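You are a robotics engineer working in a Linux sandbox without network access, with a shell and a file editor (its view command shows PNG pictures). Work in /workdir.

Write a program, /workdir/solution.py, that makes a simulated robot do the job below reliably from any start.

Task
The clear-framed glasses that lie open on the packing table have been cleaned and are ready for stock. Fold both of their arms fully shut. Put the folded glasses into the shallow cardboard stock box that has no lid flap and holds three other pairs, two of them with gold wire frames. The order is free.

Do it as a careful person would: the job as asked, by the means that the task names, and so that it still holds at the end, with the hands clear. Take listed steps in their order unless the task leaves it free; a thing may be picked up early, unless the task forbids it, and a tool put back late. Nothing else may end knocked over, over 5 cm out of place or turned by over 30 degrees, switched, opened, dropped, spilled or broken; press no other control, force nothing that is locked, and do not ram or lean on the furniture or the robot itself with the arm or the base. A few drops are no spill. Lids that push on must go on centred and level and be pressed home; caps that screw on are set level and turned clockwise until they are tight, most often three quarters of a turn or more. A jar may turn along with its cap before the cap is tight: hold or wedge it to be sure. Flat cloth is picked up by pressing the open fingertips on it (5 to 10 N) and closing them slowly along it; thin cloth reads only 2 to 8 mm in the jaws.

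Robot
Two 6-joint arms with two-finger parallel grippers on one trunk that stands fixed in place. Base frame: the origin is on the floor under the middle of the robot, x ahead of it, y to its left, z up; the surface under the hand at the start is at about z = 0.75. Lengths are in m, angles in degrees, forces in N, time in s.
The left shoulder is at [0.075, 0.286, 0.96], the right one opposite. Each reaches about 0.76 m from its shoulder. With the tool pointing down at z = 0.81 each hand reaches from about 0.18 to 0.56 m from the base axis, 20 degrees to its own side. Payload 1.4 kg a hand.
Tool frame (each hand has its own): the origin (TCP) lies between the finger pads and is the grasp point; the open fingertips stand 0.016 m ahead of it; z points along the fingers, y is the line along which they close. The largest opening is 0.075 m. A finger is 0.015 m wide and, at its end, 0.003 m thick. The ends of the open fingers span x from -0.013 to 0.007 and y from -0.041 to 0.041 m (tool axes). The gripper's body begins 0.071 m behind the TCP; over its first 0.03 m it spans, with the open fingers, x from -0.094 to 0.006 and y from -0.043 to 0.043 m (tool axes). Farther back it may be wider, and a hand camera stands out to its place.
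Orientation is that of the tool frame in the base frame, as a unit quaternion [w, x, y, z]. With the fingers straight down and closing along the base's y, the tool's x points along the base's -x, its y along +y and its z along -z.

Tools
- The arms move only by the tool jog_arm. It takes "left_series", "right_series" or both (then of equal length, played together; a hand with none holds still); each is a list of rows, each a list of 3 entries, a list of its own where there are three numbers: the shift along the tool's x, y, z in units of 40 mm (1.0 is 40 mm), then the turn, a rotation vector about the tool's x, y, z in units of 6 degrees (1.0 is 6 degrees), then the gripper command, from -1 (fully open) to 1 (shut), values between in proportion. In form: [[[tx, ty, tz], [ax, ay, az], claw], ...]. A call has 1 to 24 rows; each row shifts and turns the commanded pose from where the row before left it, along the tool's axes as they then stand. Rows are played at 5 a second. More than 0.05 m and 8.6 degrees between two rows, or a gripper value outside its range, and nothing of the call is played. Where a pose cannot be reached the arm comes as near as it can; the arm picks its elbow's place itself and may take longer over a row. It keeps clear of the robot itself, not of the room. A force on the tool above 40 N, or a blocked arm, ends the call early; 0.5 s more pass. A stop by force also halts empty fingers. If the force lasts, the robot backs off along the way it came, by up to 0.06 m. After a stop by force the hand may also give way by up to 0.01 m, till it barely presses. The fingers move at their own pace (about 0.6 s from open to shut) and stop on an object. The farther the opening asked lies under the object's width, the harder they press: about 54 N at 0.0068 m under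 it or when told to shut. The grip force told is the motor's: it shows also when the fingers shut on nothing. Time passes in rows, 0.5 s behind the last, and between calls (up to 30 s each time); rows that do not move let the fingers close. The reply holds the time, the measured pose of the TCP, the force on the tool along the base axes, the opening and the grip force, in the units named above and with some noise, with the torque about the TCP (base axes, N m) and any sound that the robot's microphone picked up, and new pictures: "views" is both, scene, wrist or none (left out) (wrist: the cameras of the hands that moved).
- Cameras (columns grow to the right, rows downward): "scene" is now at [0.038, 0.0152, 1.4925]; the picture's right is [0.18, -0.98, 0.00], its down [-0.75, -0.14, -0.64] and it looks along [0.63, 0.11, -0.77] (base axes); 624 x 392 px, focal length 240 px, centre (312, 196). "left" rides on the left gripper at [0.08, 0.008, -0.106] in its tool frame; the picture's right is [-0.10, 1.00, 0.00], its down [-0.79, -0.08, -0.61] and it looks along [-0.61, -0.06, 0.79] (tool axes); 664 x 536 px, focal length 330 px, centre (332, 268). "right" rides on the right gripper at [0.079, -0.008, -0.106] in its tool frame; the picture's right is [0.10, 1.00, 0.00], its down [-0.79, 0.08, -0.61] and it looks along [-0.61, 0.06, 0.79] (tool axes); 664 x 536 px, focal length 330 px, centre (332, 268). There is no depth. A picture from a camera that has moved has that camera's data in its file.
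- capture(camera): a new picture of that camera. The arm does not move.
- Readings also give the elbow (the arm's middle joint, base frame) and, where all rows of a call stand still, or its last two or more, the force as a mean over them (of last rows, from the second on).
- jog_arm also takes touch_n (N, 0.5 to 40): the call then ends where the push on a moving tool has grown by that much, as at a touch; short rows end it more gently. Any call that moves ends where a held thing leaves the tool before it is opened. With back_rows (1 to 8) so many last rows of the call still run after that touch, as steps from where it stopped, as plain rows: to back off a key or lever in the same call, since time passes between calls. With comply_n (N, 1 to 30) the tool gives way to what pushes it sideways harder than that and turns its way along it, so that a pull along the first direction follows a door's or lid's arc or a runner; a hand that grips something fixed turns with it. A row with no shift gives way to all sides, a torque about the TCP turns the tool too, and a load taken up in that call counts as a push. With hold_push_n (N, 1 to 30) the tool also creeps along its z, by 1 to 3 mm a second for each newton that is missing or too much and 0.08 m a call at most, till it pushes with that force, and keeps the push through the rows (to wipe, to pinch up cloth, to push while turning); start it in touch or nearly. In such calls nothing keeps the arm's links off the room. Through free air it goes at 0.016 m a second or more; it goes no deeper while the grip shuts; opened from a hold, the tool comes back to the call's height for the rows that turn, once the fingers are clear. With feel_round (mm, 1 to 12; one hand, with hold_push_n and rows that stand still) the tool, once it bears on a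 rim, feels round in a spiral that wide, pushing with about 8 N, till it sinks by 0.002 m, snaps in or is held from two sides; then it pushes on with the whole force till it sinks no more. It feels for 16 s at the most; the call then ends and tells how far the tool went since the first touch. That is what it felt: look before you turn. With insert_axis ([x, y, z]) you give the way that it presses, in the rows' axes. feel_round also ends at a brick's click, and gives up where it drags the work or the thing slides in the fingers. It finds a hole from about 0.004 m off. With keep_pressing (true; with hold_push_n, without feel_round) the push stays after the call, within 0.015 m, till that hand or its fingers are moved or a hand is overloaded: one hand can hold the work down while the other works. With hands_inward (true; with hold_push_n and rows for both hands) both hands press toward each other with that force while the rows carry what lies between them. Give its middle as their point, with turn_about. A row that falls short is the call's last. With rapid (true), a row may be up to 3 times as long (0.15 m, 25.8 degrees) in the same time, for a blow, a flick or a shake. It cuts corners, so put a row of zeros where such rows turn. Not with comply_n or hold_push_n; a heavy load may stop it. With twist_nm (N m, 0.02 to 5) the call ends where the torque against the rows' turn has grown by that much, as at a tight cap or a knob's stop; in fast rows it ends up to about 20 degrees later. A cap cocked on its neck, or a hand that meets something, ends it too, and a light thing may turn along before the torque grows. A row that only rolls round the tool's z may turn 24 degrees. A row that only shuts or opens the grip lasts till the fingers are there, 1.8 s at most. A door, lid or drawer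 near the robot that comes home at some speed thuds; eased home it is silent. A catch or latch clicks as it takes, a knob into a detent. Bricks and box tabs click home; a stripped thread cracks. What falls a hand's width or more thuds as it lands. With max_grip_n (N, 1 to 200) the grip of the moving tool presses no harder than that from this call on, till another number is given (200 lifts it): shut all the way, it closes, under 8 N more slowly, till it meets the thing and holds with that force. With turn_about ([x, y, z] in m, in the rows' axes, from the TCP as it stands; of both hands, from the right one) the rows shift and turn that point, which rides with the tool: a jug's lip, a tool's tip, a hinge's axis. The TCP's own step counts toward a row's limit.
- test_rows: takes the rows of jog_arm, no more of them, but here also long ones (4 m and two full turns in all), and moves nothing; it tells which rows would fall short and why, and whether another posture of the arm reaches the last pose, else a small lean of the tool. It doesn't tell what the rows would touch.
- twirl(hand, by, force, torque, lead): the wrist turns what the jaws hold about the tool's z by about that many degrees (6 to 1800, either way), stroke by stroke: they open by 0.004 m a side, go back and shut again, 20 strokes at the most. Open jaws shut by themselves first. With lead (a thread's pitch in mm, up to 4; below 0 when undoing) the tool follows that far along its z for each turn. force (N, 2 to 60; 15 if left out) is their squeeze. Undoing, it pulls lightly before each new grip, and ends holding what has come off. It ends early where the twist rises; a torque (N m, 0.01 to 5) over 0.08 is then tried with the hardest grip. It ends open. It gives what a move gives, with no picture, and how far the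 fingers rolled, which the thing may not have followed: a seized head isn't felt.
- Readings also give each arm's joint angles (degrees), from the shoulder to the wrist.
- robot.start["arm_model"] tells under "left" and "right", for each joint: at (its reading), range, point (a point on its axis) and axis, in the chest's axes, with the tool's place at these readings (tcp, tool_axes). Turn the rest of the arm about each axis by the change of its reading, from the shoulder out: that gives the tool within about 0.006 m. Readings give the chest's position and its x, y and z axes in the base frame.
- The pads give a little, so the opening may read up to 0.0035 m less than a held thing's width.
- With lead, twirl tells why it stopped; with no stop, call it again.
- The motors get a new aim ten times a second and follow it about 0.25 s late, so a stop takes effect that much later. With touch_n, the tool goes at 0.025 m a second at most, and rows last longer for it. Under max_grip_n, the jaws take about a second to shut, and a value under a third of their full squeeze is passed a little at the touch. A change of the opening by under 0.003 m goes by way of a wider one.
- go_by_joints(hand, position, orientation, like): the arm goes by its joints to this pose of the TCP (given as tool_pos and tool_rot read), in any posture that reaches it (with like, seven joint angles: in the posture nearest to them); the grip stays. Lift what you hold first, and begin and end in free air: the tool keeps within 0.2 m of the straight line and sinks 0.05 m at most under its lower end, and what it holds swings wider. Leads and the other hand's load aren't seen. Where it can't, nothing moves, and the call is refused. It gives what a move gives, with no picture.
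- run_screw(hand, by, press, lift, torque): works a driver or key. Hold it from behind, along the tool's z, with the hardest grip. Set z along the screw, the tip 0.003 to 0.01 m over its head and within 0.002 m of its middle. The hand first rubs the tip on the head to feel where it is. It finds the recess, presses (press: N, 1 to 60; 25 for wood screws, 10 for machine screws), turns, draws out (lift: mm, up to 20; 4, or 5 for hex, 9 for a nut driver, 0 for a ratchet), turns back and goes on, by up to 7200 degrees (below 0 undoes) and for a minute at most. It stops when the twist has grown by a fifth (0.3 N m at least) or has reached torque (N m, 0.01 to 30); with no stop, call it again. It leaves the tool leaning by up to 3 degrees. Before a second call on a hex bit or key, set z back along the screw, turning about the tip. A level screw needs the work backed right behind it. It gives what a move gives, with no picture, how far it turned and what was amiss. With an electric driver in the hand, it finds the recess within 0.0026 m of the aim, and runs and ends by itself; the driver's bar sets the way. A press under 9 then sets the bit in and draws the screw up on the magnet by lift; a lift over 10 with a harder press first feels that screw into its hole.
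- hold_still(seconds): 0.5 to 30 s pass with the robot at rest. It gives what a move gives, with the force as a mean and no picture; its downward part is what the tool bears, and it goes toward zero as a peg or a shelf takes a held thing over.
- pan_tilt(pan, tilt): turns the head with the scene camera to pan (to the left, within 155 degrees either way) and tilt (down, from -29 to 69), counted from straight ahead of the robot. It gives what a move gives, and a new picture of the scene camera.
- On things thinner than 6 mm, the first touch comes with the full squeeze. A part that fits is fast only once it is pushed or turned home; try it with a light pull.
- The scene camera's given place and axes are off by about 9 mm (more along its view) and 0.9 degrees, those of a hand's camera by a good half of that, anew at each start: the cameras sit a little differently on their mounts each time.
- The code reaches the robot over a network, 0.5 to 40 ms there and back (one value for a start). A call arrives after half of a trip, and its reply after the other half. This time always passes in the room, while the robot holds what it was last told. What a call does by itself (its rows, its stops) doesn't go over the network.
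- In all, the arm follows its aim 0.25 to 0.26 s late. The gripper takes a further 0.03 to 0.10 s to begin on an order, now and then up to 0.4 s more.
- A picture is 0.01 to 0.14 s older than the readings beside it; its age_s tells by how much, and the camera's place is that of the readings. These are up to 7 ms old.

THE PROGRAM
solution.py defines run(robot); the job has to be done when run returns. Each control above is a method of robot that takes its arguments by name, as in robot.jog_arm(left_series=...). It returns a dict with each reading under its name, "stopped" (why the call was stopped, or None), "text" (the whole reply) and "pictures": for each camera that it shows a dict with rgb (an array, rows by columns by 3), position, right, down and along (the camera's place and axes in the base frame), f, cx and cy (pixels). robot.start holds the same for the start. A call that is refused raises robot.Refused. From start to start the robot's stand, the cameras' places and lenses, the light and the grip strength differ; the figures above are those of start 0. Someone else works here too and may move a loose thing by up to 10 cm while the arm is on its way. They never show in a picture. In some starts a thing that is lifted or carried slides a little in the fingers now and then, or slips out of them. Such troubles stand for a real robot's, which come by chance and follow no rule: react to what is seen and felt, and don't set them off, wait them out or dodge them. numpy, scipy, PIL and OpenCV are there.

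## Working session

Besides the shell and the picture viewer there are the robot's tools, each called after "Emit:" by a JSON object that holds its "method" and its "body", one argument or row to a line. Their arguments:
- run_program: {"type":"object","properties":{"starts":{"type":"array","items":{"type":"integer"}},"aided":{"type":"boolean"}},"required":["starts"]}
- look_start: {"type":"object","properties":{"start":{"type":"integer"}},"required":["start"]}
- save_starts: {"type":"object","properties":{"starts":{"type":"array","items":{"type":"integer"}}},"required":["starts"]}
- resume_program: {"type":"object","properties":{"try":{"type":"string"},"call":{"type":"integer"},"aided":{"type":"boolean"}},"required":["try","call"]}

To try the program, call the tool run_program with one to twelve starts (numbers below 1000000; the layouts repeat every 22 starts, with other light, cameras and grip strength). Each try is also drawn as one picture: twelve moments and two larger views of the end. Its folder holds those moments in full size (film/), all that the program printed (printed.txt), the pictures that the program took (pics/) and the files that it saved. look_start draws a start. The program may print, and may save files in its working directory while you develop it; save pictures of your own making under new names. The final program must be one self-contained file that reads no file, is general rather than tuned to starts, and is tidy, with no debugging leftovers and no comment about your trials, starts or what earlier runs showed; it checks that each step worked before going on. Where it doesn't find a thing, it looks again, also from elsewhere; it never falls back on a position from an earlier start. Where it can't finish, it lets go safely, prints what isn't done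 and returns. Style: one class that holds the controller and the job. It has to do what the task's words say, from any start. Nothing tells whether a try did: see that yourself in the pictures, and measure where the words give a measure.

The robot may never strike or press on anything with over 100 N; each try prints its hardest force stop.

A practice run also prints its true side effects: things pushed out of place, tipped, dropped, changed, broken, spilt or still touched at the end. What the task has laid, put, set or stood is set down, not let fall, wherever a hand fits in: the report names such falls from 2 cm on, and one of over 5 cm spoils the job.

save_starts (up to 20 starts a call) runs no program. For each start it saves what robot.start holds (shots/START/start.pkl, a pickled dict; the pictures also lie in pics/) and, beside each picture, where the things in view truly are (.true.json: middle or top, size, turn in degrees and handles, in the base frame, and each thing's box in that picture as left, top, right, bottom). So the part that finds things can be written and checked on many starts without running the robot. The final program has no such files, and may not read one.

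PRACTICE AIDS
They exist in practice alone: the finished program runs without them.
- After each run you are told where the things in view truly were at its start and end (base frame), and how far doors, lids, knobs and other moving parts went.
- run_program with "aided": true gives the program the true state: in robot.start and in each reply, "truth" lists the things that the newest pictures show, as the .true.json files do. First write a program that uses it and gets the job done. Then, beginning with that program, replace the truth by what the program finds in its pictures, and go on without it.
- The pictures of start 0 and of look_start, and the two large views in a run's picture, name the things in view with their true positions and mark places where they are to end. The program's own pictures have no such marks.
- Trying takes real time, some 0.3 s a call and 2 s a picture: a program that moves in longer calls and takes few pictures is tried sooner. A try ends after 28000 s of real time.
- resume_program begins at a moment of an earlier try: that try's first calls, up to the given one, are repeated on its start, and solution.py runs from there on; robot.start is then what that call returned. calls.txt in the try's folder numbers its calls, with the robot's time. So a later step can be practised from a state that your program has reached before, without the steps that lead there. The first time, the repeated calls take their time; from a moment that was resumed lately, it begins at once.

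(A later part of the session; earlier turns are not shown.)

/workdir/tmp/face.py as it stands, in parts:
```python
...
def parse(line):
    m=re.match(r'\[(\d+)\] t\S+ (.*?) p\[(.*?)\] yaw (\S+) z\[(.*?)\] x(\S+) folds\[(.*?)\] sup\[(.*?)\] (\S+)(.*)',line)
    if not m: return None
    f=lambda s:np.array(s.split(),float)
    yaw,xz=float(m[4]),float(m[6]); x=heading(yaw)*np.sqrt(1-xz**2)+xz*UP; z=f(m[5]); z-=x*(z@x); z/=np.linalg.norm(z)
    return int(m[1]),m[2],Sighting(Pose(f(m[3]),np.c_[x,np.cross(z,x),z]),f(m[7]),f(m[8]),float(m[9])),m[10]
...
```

View /workdir/tmp/a.png

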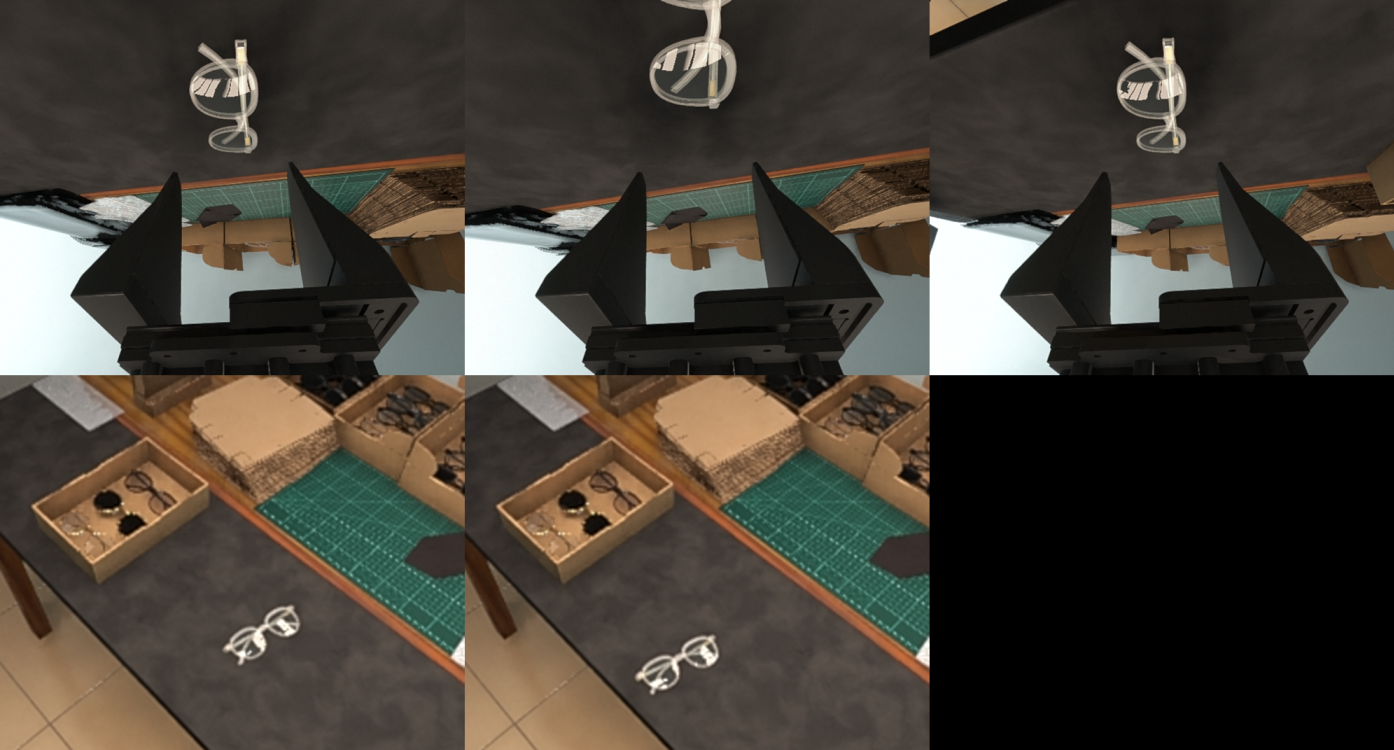

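Emit:
{"method": "run_program", "body": {
  "starts": [114,115,116,117,118,119]
}}

```text
start 114: the program ran to its end; ended at 244 s after 225 calls; force stops 0; side effects: none; picture: runs/042_start114/film.png
truly, at the start (base frame, m): right temple arm middle [0.559, -0.068, 0.758], turned to 0.5 degrees (shut 88.0, open 0.0); left temple arm middle [0.477, -0.164, 0.757], turned to 4.0 degrees (shut 85.0, open 0.0); clear glasses middle [0.568, -0.16, 0.773], turned -129.0 degrees; left stock box top [0.694, 0.086, 0.753], turned -135.0 degrees
truly, at the end (base frame, m): right temple arm middle [0.658, 0.076, 0.779], turned to 87.6 degrees (shut 88.0, open 0.0); left temple arm middle [0.666, 0.07, 0.773], turned to 85.0 degrees (shut 85.0, open 0.0); clear glasses middle [0.656, 0.066, 0.782], turned -44.0 degrees; left stock box top [0.694, 0.086, 0.753], turned -135.0 degrees; clear plastic bag middle [0.458, -0.55, 0.758], its own corners [[0.398, -0.456, 0.759], [0.348, -0.533, 0.762], [0.523, -0.647, 0.753], [0.573, -0.57, 0.759]], 100% lying open; clear plastic bag middle [0.477, -0.529, 0.753], its own corners [[0.426, -0.429, 0.755], [0.369, -0.5, 0.751], [0.532, -0.633, 0.751], [0.589, -0.561, 0.755]], 100% lying open; clear plastic bag middle [0.461, -0.551, 0.755], its own corners [[0.386, -0.468, 0.754], [0.351, -0.551, 0.764], [0.54, -0.637, 0.753], [0.578, -0.553, 0.759]], 100% lying open; clear plastic bag middle [0.483, -0.578, 0.761], its own corners [[0.4, -0.505, 0.761], [0.373, -0.592, 0.765], [0.571, -0.655, 0.761], [0.599, -0.567, 0.762]], 100% lying open; black mailer pile middle [0.364, -0.64, 0.758], turned -142.0 degrees
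truly, parts that move: right temple arm turns from 88 (shut) to 0 (open) degrees: 0.5 at the start, 0.5 to 87.7 on the way, 87.6 at the end; left temple arm turns from 85 (shut) to 0 (open) degrees: 4 at the start, 4 to 85 on the way, 85 at the end; right temple arm turns from 88 (shut) to 0 (open) degrees: 0.5 at the start, 0.5 to 0.5 on the way, 0.5 at the end; corner tab turns from 0 (shut) to 90 (open) degrees: 0 at the start, 0 to 0 on the way, 0 at the end; corner tab turns from 0 (shut) to 90 (open) degrees: 5 at the start, 0 to 5 on the way, 5 at the end; box near end wall turns from 0 (shut) to 90 (open) degrees: 3 at the start, 3 to 3 on the way, 3 at the end; box front wall turns from 0 (shut) to 90 (open) degrees: 0 at the start, 0 to 0 on the way, 0 at the end; box front wall turns from 0 (shut) to 90 (open) degrees: -0 at the start, -0 to -0 on the way, -0 at the end
The glasses are folded and lie in the stock box.

start 115: the program ran to its end; ended at 232 s after 210 calls; force stops 0; side effects: none; picture: runs/042_start115/film.png
truly, at the start (base frame, m): right temple arm middle [0.559, 0.003, 0.758], turned to 0.5 degrees (shut 88.0, open 0.0); left temple arm middle [0.477, -0.093, 0.757], turned to 4.0 degrees (shut 85.0, open 0.0); clear glasses middle [0.568, -0.089, 0.773], turned -130.0 degrees; left stock box top [0.694, 0.156, 0.753], turned -135.0 degrees
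truly, at the end (base frame, m): right temple arm middle [0.659, 0.148, 0.779], turned to 87.6 degrees (shut 88.0, open 0.0); left temple arm middle [0.667, 0.142, 0.773], turned to 85.0 degrees (shut 85.0, open 0.0); clear glasses middle [0.656, 0.138, 0.783], turned -46.0 degrees; left stock box top [0.694, 0.156, 0.753], turned -135.0 degrees; clear plastic bag middle [0.458, -0.479, 0.758], its own corners [[0.398, -0.385, 0.759], [0.348, -0.462, 0.762], [0.523, -0.576, 0.753], [0.573, -0.5, 0.759]], 100% lying open; clear plastic bag middle [0.461, -0.48, 0.755], its own corners [[0.386, -0.397, 0.754], [0.351, -0.481, 0.764], [0.54, -0.566, 0.753], [0.578, -0.482, 0.759]], 100% lying open; clear plastic bag middle [0.477, -0.458, 0.753], its own corners [[0.426, -0.358, 0.755], [0.368, -0.429, 0.751], [0.531, -0.562, 0.751], [0.589, -0.491, 0.755]], 100% lying open; clear plastic bag middle [0.483, -0.508, 0.761], its own corners [[0.399, -0.434, 0.761], [0.372, -0.521, 0.765], [0.571, -0.584, 0.761], [0.599, -0.497, 0.762]], 100% lying open; black mailer pile middle [0.364, -0.569, 0.758], turned -142.0 degrees; black mailer bag middle [0.323, -0.61, 0.77], its own corners [[0.292, -0.441, 0.77], [0.174, -0.525, 0.771], [0.359, -0.786, 0.77], [0.477, -0.702, 0.771]], 100% lying open; black mailer bag middle [0.321, -0.607, 0.767], its own corners [[0.282, -0.44, 0.767], [0.168, -0.529, 0.767], [0.365, -0.781, 0.767], [0.479, -0.692, 0.768]], 100% lying open; black lens cloth middle [0.62, -0.411, 0.754], its own corners [[0.607, -0.321, 0.752], [0.628, -0.398, 0.753], [0.624, -0.494, 0.769], [0.628, -0.417, 0.753]], 73% lying open
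truly, parts that move: right temple arm turns from 88 (shut) to 0 (open) degrees: 0.5 at the start, 0.5 to 87.7 on the way, 87.6 at the end; left temple arm turns from 85 (shut) to 0 (open) degrees: 4 at the start, 4 to 85 on the way, 85 at the end; corner tab turns from 0 (shut) to 90 (open) degrees: 0 at the start, 0 to 0 on the way, 0 at the end; corner tab turns from 0 (shut) to 90 (open) degrees: 5 at the start, 0 to 5 on the way, 5 at the end; box near end wall turns from 0 (shut) to 90 (open) degrees: 3 at the start, 0 to 3 on the way, 3 at the end; box front wall turns from 0 (shut) to 90 (open) degrees: 0 at the start, 0 to 0 on the way, 0 at the end; box front wall turns from 0 (shut) to 90 (open) degrees: -0 at the start, -0 to -0 on the way, -0 at the end; box near end wall turns from 0 (shut) to 90 (open) degrees: 0 at the start, 0 to 0 on the way, 0 at the end
The glasses are folded and lie in the stock box.

start 116: the program ran to its end; ended at 231 s after 204 calls; force stops 0; side effects: none; picture: runs/042_start116/film.png
truly, at the start (base frame, m): right temple arm middle [0.489, 0.003, 0.758], turned to 0.5 degrees (shut 88.0, open 0.0); left temple arm middle [0.406, -0.093, 0.757], turned to 4.0 degrees (shut 85.0, open 0.0); clear glasses middle [0.498, -0.089, 0.773], turned -129.0 degrees; left stock box top [0.623, 0.156, 0.753], turned -135.0 degrees; gold wire glasses middle [0.565, 0.214, 0.766], turned -133.0 degrees; clear plastic bag middle [0.406, -0.458, 0.753], its own corners [[0.356, -0.358, 0.755], [0.298, -0.429, 0.751], [0.461, -0.562, 0.751], [0.519, -0.491, 0.755]], 100% lying open; left temple arm middle [0.57, 0.204, 0.755], turned to 85.0 degrees (shut 85.0, open 0.0); right temple arm middle [0.576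, 0.212, 0.761], turned to 87.6 degrees (shut 88.0, open 0.0); clear plastic bag middle [0.388, -0.479, 0.758], its own corners [[0.327, -0.385, 0.759], [0.277, -0.462, 0.762], [0.452, -0.576, 0.753], [0.503, -0.5, 0.759]], 100% lying open; clear plastic bag middle [0.39, -0.48, 0.755], its own corners [[0.316, -0.397, 0.754], [0.28, -0.48, 0.764], [0.47, -0.566, 0.753], [0.507, -0.482, 0.759]], 100% lying open; cutting mat middle [0.597, -0.335, 0.751], turned -135.0 degrees; gold pilot sunglasses middle [0.615, 0.165, 0.766], turned -137.0 degrees; black lens cloth middle [0.55, -0.411, 0.754], its own corners [[0.536, -0.321, 0.752], [0.557, -0.398, 0.753], [0.553, -0.494, 0.769], [0.558, -0.417, 0.753]], 73% lying open; left stock box middle [0.623, 0.156, 0.779], turned -135.0 degrees; clear plastic bag middle [0.412, -0.508, 0.761], its own corners [[0.329, -0.434, 0.761], [0.302, -0.521, 0.765], [0.501, -0.584, 0.761], [0.529, -0.497, 0.762]], 100% lying open
truly, at the end (base frame, m): right temple arm middle [0.587, 0.138, 0.779], turned to 87.6 degrees (shut 88.0, open 0.0); left temple arm middle [0.594, 0.131, 0.772], turned to 85.0 degrees (shut 85.0, open 0.0); clear glasses middle [0.583, 0.128, 0.781], turned -54.0 degrees; left stock box top [0.623, 0.156, 0.753], turned -135.0 degrees; clear plastic bag middle [0.388, -0.479, 0.758], its own corners [[0.327, -0.385, 0.759], [0.277, -0.462, 0.762], [0.452, -0.576, 0.753], [0.503, -0.5, 0.759]], 100% lying open; clear plastic bag middle [0.406, -0.458, 0.753], its own corners [[0.356, -0.358, 0.755], [0.298, -0.429, 0.751], [0.461, -0.562, 0.751], [0.519, -0.491, 0.755]], 100% lying open; clear plastic bag middle [0.39, -0.48, 0.755], its own corners [[0.316, -0.397, 0.754], [0.28, -0.48, 0.764], [0.47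, -0.566, 0.753], [0.507, -0.482, 0.759]], 100% lying open; clear plastic bag middle [0.412, -0.508, 0.761], its own corners [[0.329, -0.434, 0.761], [0.302, -0.521, 0.765], [0.501, -0.584, 0.761], [0.529, -0.497, 0.762]], 100% lying open; black lens cloth middle [0.55, -0.411, 0.754], its own corners [[0.536, -0.321, 0.752], [0.557, -0.398, 0.753], [0.553, -0.494, 0.769], [0.558, -0.417, 0.753]], 73% lying open; black mailer pile middle [0.294, -0.569, 0.758], turned -142.0 degrees; black mailer bag middle [0.252, -0.61, 0.77], its own corners [[0.221, -0.441, 0.77], [0.103, -0.525, 0.771], [0.288, -0.786, 0.77], [0.406, -0.702, 0.771]], 100% lying open; black mailer bag middle [0.25, -0.607, 0.767], its own corners [[0.211, -0.44, 0.767], [0.097, -0.529, 0.767], [0.294, -0.781, 0.767], [0.408, -0.691, 0.768]], 100% lying open; cutting mat middle [0.597, -0.335, 0.751], turned -135.0 degrees; pink square glasses middle [0.583, -0.571, 0.768], turned -135.0 degrees; right stock box flap middle [0.677, -0.549, 0.841], turned to -3.0 degrees (shut 90.0, open 0.0); gold wire glasses middle [0.565, 0.214, 0.766], turned -133.0 degrees
truly, parts that move: right temple arm turns from 88 (shut) to 0 (open) degrees: 0.5 at the start, 0.5 to 0.5 on the way, 0.5 at the end; left temple arm turns from 85 (shut) to 0 (open) degrees: 4 at the start, 4 to 4 on the way, 4 at the end; left temple arm turns from 85 (shut) to 0 (open) degrees: 85 at the start, 85 to 85 on the way, 85 at the end; right temple arm turns from 88 (shut) to 0 (open) degrees: 87.6 at the start, 87.6 to 87.6 on the way, 87.6 at the end; right temple arm turns from 88 (shut) to 0 (open) degrees: 0.5 at the start, 0.5 to 87.7 on the way, 87.6 at the end; left temple arm turns from 85 (shut) to 0 (open) degrees: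 4 at the start, 4 to 85 on the way, 85 at the end; right stock box flap turns from 90 (shut) to 0 (open) degrees: -3 at the start, -3 to -3 on the way, -3 at the end; corner tab turns from 0 (shut) to 90 (open) degrees: 0 at the start, 0 to 0 on the way, 0 at the end
The glasses are folded and lie in the stock box.

start 117: the program ran to its end; ended at 237 s after 217 calls; force stops 0; side effects: none; picture: runs/042_start117/film.png
truly, at the start (base frame, m): right temple arm middle [0.524, -0.032, 0.758], turned to 0.5 degrees (shut 88.0, open 0.0); left temple arm middle [0.442, -0.129, 0.757], turned to 4.0 degrees (shut 85.0, open 0.0); clear glasses middle [0.533, -0.124, 0.773], turned -129.0 degrees; left stock box top [0.658, 0.121, 0.753], turned -135.0 degrees; gold wire glasses middle [0.601, 0.179, 0.766], turned -133.0 degrees; left temple arm middle [0.605, 0.169, 0.755], turned to 85.0 degrees (shut 85.0, open 0.0); right temple arm middle [0.612, 0.176, 0.761], turned to 87.6 degrees (shut 88.0, open 0.0); gold pilot sunglasses middle [0.65, 0.13, 0.766], turned -137.0 degrees; left stock box middle [0.658, 0.121, 0.779], turned -135.0 degrees; clear plastic bag middle [0.441, -0.494, 0.753], its own corners [[0.391, -0.394, 0.755], [0.333, -0.465, 0.751], [0.496, -0.597, 0.751], [0.554, -0.526, 0.755]], 100% lying open; clear plastic bag middle [0.423, -0.514, 0.758], its own corners [[0.362, -0.42, 0.759], [0.313, -0.497, 0.762], [0.488, -0.612, 0.753], [0.538, -0.535, 0.759]], 100% lying open; clear plastic bag middle [0.426, -0.515, 0.755], its own corners [[0.351, -0.432, 0.754], [0.315, -0.516, 0.764], [0.505, -0.601, 0.753], [0.543, -0.518, 0.759]], 100% lying open
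truly, at the end (base frame, m): right temple arm middle [0.622, 0.108, 0.779], turned to 87.6 degrees (shut 88.0, open 0.0); left temple arm middle [0.63, 0.102, 0.773], turned to 85.0 degrees (shut 85.0, open 0.0); clear glasses middle [0.618, 0.097, 0.782], turned -48.0 degrees; left stock box top [0.658, 0.121, 0.753], turned -135.0 degrees; clear plastic bag middle [0.423, -0.514, 0.758], its own corners [[0.362, -0.42, 0.759], [0.313, -0.497, 0.762], [0.488, -0.612, 0.753], [0.538, -0.535, 0.759]], 100% lying open; clear plastic bag middle [0.441, -0.494, 0.753], its own corners [[0.391, -0.394, 0.755], [0.333, -0.465, 0.751], [0.496, -0.597, 0.751], [0.554, -0.526, 0.755]], 100% lying open; clear plastic bag middle [0.426, -0.515, 0.755], its own corners [[0.351, -0.432, 0.754], [0.315, -0.516, 0.764], [0.505, -0.601, 0.753], [0.543, -0.518, 0.759]], 100% lying open; clear plastic bag middle [0.448, -0.543, 0.761], its own corners [[0.364, -0.469, 0.761], [0.337, -0.557, 0.765], [0.536, -0.619, 0.761], [0.564, -0.532, 0.762]], 100% lying open; black mailer pile middle [0.329, -0.604, 0.758], turned -142.0 degrees; black lens cloth middle [0.585, -0.446, 0.754], its own corners [[0.572, -0.356, 0.752], [0.592, -0.434, 0.753], [0.589, -0.529, 0.769], [0.593, -0.453, 0.753]], 73% lying open; black mailer bag middle [0.288, -0.646, 0.77], its own corners [[0.257, -0.476, 0.77], [0.139, -0.56, 0.771], [0.324, -0.821, 0.77], [0.442, -0.737, 0.771]], 100% lying open; black mailer bag middle [0.286, -0.643, 0.767], its own corners [[0.246, -0.475, 0.767], [0.132, -0.564, 0.767], [0.33, -0.816, 0.767], [0.444, -0.727, 0.768]], 100% lying open
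truly, parts that move: right temple arm turns from 88 (shut) to 0 (open) degrees: 0.5 at the start, 0.5 to 0.5 on the way, 0.5 at the end; left temple arm turns from 85 (shut) to 0 (open) degrees: 4 at the start, 4 to 4 on the way, 4 at the end; left temple arm turns from 85 (shut) to 0 (open) degrees: 85 at the start, 85 to 85 on the way, 85 at the end; right temple arm turns from 88 (shut) to 0 (open) degrees: 87.6 at the start, 87.6 to 87.6 on the way, 87.6 at the end; right temple arm turns from 88 (shut) to 0 (open) degrees: 0.5 at the start, 0.5 to 87.7 on the way, 87.6 at the end; left temple arm turns from 85 (shut) to 0 (open) degrees: 4 at the start, 4 to 85 on the way, 85 at the end; corner tab turns from 0 (shut) to 90 (open) degrees: 0 at the start, 0 to 0 on the way, 0 at the end; corner tab turns from 0 (shut) to 90 (open) degrees: 5 at the start, 0 to 5 on the way, 5 at the end
The glasses are folded and lie in the stock box.

start 118: the program ran to its end; ended at 234 s after 206 calls; force stops 0; side effects: none; picture: runs/042_start118/film.png
truly, at the start (base frame, m): right temple arm middle [0.559, -0.068, 0.758], turned to 0.5 degrees (shut 88.0, open 0.0); left temple arm middle [0.477, -0.164, 0.757], turned to 4.0 degrees (shut 85.0, open 0.0); clear glasses middle [0.568, -0.16, 0.773], turned -129.0 degrees; left stock box top [0.694, 0.086, 0.753], turned -135.0 degrees; gold wire glasses middle [0.636, 0.144, 0.766], turned -133.0 degrees
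truly, at the end (base frame, m): right temple arm middle [0.65, 0.076, 0.782], turned to 87.7 degrees (shut 88.0, open 0.0); left temple arm middle [0.66, 0.073, 0.777], turned to 85.0 degrees (shut 85.0, open 0.0); clear glasses middle [0.647, 0.065, 0.78], turned -38.0 degrees; left stock box top [0.694, 0.086, 0.753], turned -135.0 degrees; clear plastic bag middle [0.458, -0.55, 0.758], its own corners [[0.398, -0.456, 0.759], [0.348, -0.533, 0.762], [0.523, -0.647, 0.753], [0.573, -0.57, 0.759]], 100% lying open; clear plastic bag middle [0.477, -0.529, 0.753], its own corners [[0.426, -0.429, 0.755], [0.369, -0.5, 0.751], [0.532, -0.633, 0.751], [0.589, -0.561, 0.755]], 100% lying open; clear plastic bag middle [0.461, -0.551, 0.755], its own corners [[0.386, -0.468, 0.754], [0.351, -0.551, 0.764], [0.54, -0.637, 0.753], [0.578, -0.553, 0.759]], 100% lying open; clear plastic bag middle [0.483, -0.578, 0.761], its own corners [[0.4, -0.505, 0.761], [0.373, -0.592, 0.765], [0.571, -0.655, 0.761], [0.599, -0.567, 0.762]], 100% lying open
truly, parts that move: right temple arm turns from 88 (shut) to 0 (open) degrees: 0.5 at the start, 0.5 to 87.7 on the way, 87.7 at the end; left temple arm turns from 85 (shut) to 0 (open) degrees: 4 at the start, 4 to 85 on the way, 85 at the end; right temple arm turns from 88 (shut) to 0 (open) degrees: 0.5 at the start, 0.5 to 0.5 on the way, 0.5 at the end; corner tab turns from 0 (shut) to 90 (open) degrees: 0 at the start, 0 to 0 on the way, 0 at the end; corner tab turns from 0 (shut) to 90 (open) degrees: 5 at the start, 0 to 5 on the way, 5 at the end; box near end wall turns from 0 (shut) to 90 (open) degrees: 3 at the start, 0 to 3 on the way, 0 at the end; box front wall turns from 0 (shut) to 90 (open) degrees: 0 at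 the start, 0 to 0 on the way, 0 at the end; box front wall turns from 0 (shut) to 90 (open) degrees: -0 at the start, -0 to -0 on the way, -0 at the end
The glasses are folded and lie in the stock box.

start 119: the program ran to its end; ended at 237 s after 209 calls; force stops 0; side effects: none; picture: runs/042_start119/film.png
truly, at the start (base frame, m): right temple arm middle [0.559, 0.003, 0.758], turned to 0.5 degrees (shut 88.0, open 0.0); left temple arm middle [0.477, -0.093, 0.757], turned to 4.0 degrees (shut 85.0, open 0.0); clear glasses middle [0.568, -0.089, 0.773], turned -130.0 degrees; left stock box top [0.694, 0.156, 0.753], turned -135.0 degrees; gold wire glasses middle [0.636, 0.214, 0.766], turned -133.0 degrees; left temple arm middle [0.64, 0.204, 0.755], turned to 85.0 degrees (shut 85.0, open 0.0); right temple arm middle [0.647, 0.212, 0.761], turned to 87.6 degrees (shut 88.0, open 0.0); gold pilot sunglasses middle [0.686, 0.165, 0.766], turned -137.0 degrees
truly, at the end (base frame, m): right temple arm middle [0.656, 0.147, 0.779], turned to 87.6 degrees (shut 88.0, open 0.0); left temple arm middle [0.664, 0.141, 0.773], turned to 85.0 degrees (shut 85.0, open 0.0); clear glasses middle [0.652, 0.136, 0.782], turned -49.0 degrees; left stock box top [0.694, 0.156, 0.753], turned -135.0 degrees; clear plastic bag middle [0.458, -0.479, 0.758], its own corners [[0.398, -0.385, 0.759], [0.348, -0.462, 0.762], [0.523, -0.576, 0.753], [0.573, -0.5, 0.759]], 100% lying open; clear plastic bag middle [0.461, -0.48, 0.755], its own corners [[0.386, -0.397, 0.754], [0.351, -0.481, 0.764], [0.54, -0.566, 0.753], [0.578, -0.482, 0.759]], 100% lying open; clear plastic bag middle [0.477, -0.458, 0.753], its own corners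 [[0.426, -0.358, 0.755], [0.368, -0.429, 0.751], [0.531, -0.562, 0.751], [0.589, -0.491, 0.755]], 100% lying open; clear plastic bag middle [0.483, -0.508, 0.761], its own corners [[0.399, -0.434, 0.761], [0.372, -0.521, 0.765], [0.571, -0.584, 0.761], [0.599, -0.497, 0.762]], 100% lying open; black mailer pile middle [0.364, -0.569, 0.758], turned -142.0 degrees; black mailer bag middle [0.323, -0.61, 0.77], its own corners [[0.292, -0.441, 0.77], [0.174, -0.525, 0.771], [0.359, -0.786, 0.77], [0.477, -0.702, 0.771]], 100% lying open; black mailer bag middle [0.321, -0.607, 0.767], its own corners [[0.282, -0.44, 0.767], [0.168, -0.529, 0.767], [0.365, -0.781, 0.767], [0.479, -0.692, 0.768]], 100% lying open; black lens cloth middle [0.62, -0.411, 0.754], its own corners [[0.607, -0.321, 0.752], [0.628, -0.398, 0.753], [0.624, -0.494, 0.769], [0.628, -0.417, 0.753]], 73% lying open
truly, parts that move: right temple arm turns from 88 (shut) to 0 (open) degrees: 0.5 at the start, 0.5 to 0.5 on the way, 0.5 at the end; left temple arm turns from 85 (shut) to 0 (open) degrees: 4 at the start, 4 to 4 on the way, 4 at the end; left temple arm turns from 85 (shut) to 0 (open) degrees: 85 at the start, 85 to 85 on the way, 85 at the end; right temple arm turns from 88 (shut) to 0 (open) degrees: 87.6 at the start, 87.6 to 87.6 on the way, 87.6 at the end; right temple arm turns from 88 (shut) to 0 (open) degrees: 0.5 at the start, 0.5 to 87.7 on the way, 87.6 at the end; left temple arm turns from 85 (shut) to 0 (open) degrees: 4 at the start, 4 to 85 on the way, 85 at the end; corner tab turns from 0 (shut) to 90 (open) degrees: 0 at the start, 0 to 0 on the way, 0 at the end; corner tab turns from 0 (shut) to 90 (open) degrees: 5 at the start, 0 to 5 on the way, 5 at the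 end
The glasses are folded and lie in the stock box.
```

```bash
cd /workdir; python3 - <<'EOF'
import ast,re
s=open('solution.py').read(); t=ast.parse(s)
names=[n.name for n in ast.walk(t) if isinstance(n,(ast.FunctionDef,ast.ClassDef))]+[x.id for n in t.body if isinstance(n,ast.Assign) for tg in n.targets for x in ast.walk(tg) if isinstance(x,ast.Name)]+[a.asname or a.name for n in t.body if isinstance(n,(ast.Import,ast.ImportFrom)) for a in n.names]
print('unused:',[n for n in names if len(re.findall(r'\b'+re.escape(n)+r'\b',s))<2])
print('suspect:',re.findall(r'.*(?:open\(|truth|pickle|imwrite|trial|debug|TODO|sleep).*',s))
print('prints:',len(re.findall(r'print\(',s)),'max line',max(map(len,s.split('\n'))))
EOF
python3 -c "
import cv2,numpy as np,glob
ims=[cv2.resize(cv2.imread(sorted(glob.glob(d+'/pics/*_left.png'))[-1])[0:330,110:550],(330,248),interpolation=cv2.INTER_AREA) for d in sorted(glob.glob('runs/04[12]_*'))]
cv2.imwrite('tmp/a.png',np.vstack([np.hstack(ims[i:i+4]) for i in (0,4,8)]))"
```

```text
unused: ['__init__']
suspect: []
prints: 4 max line 120
```

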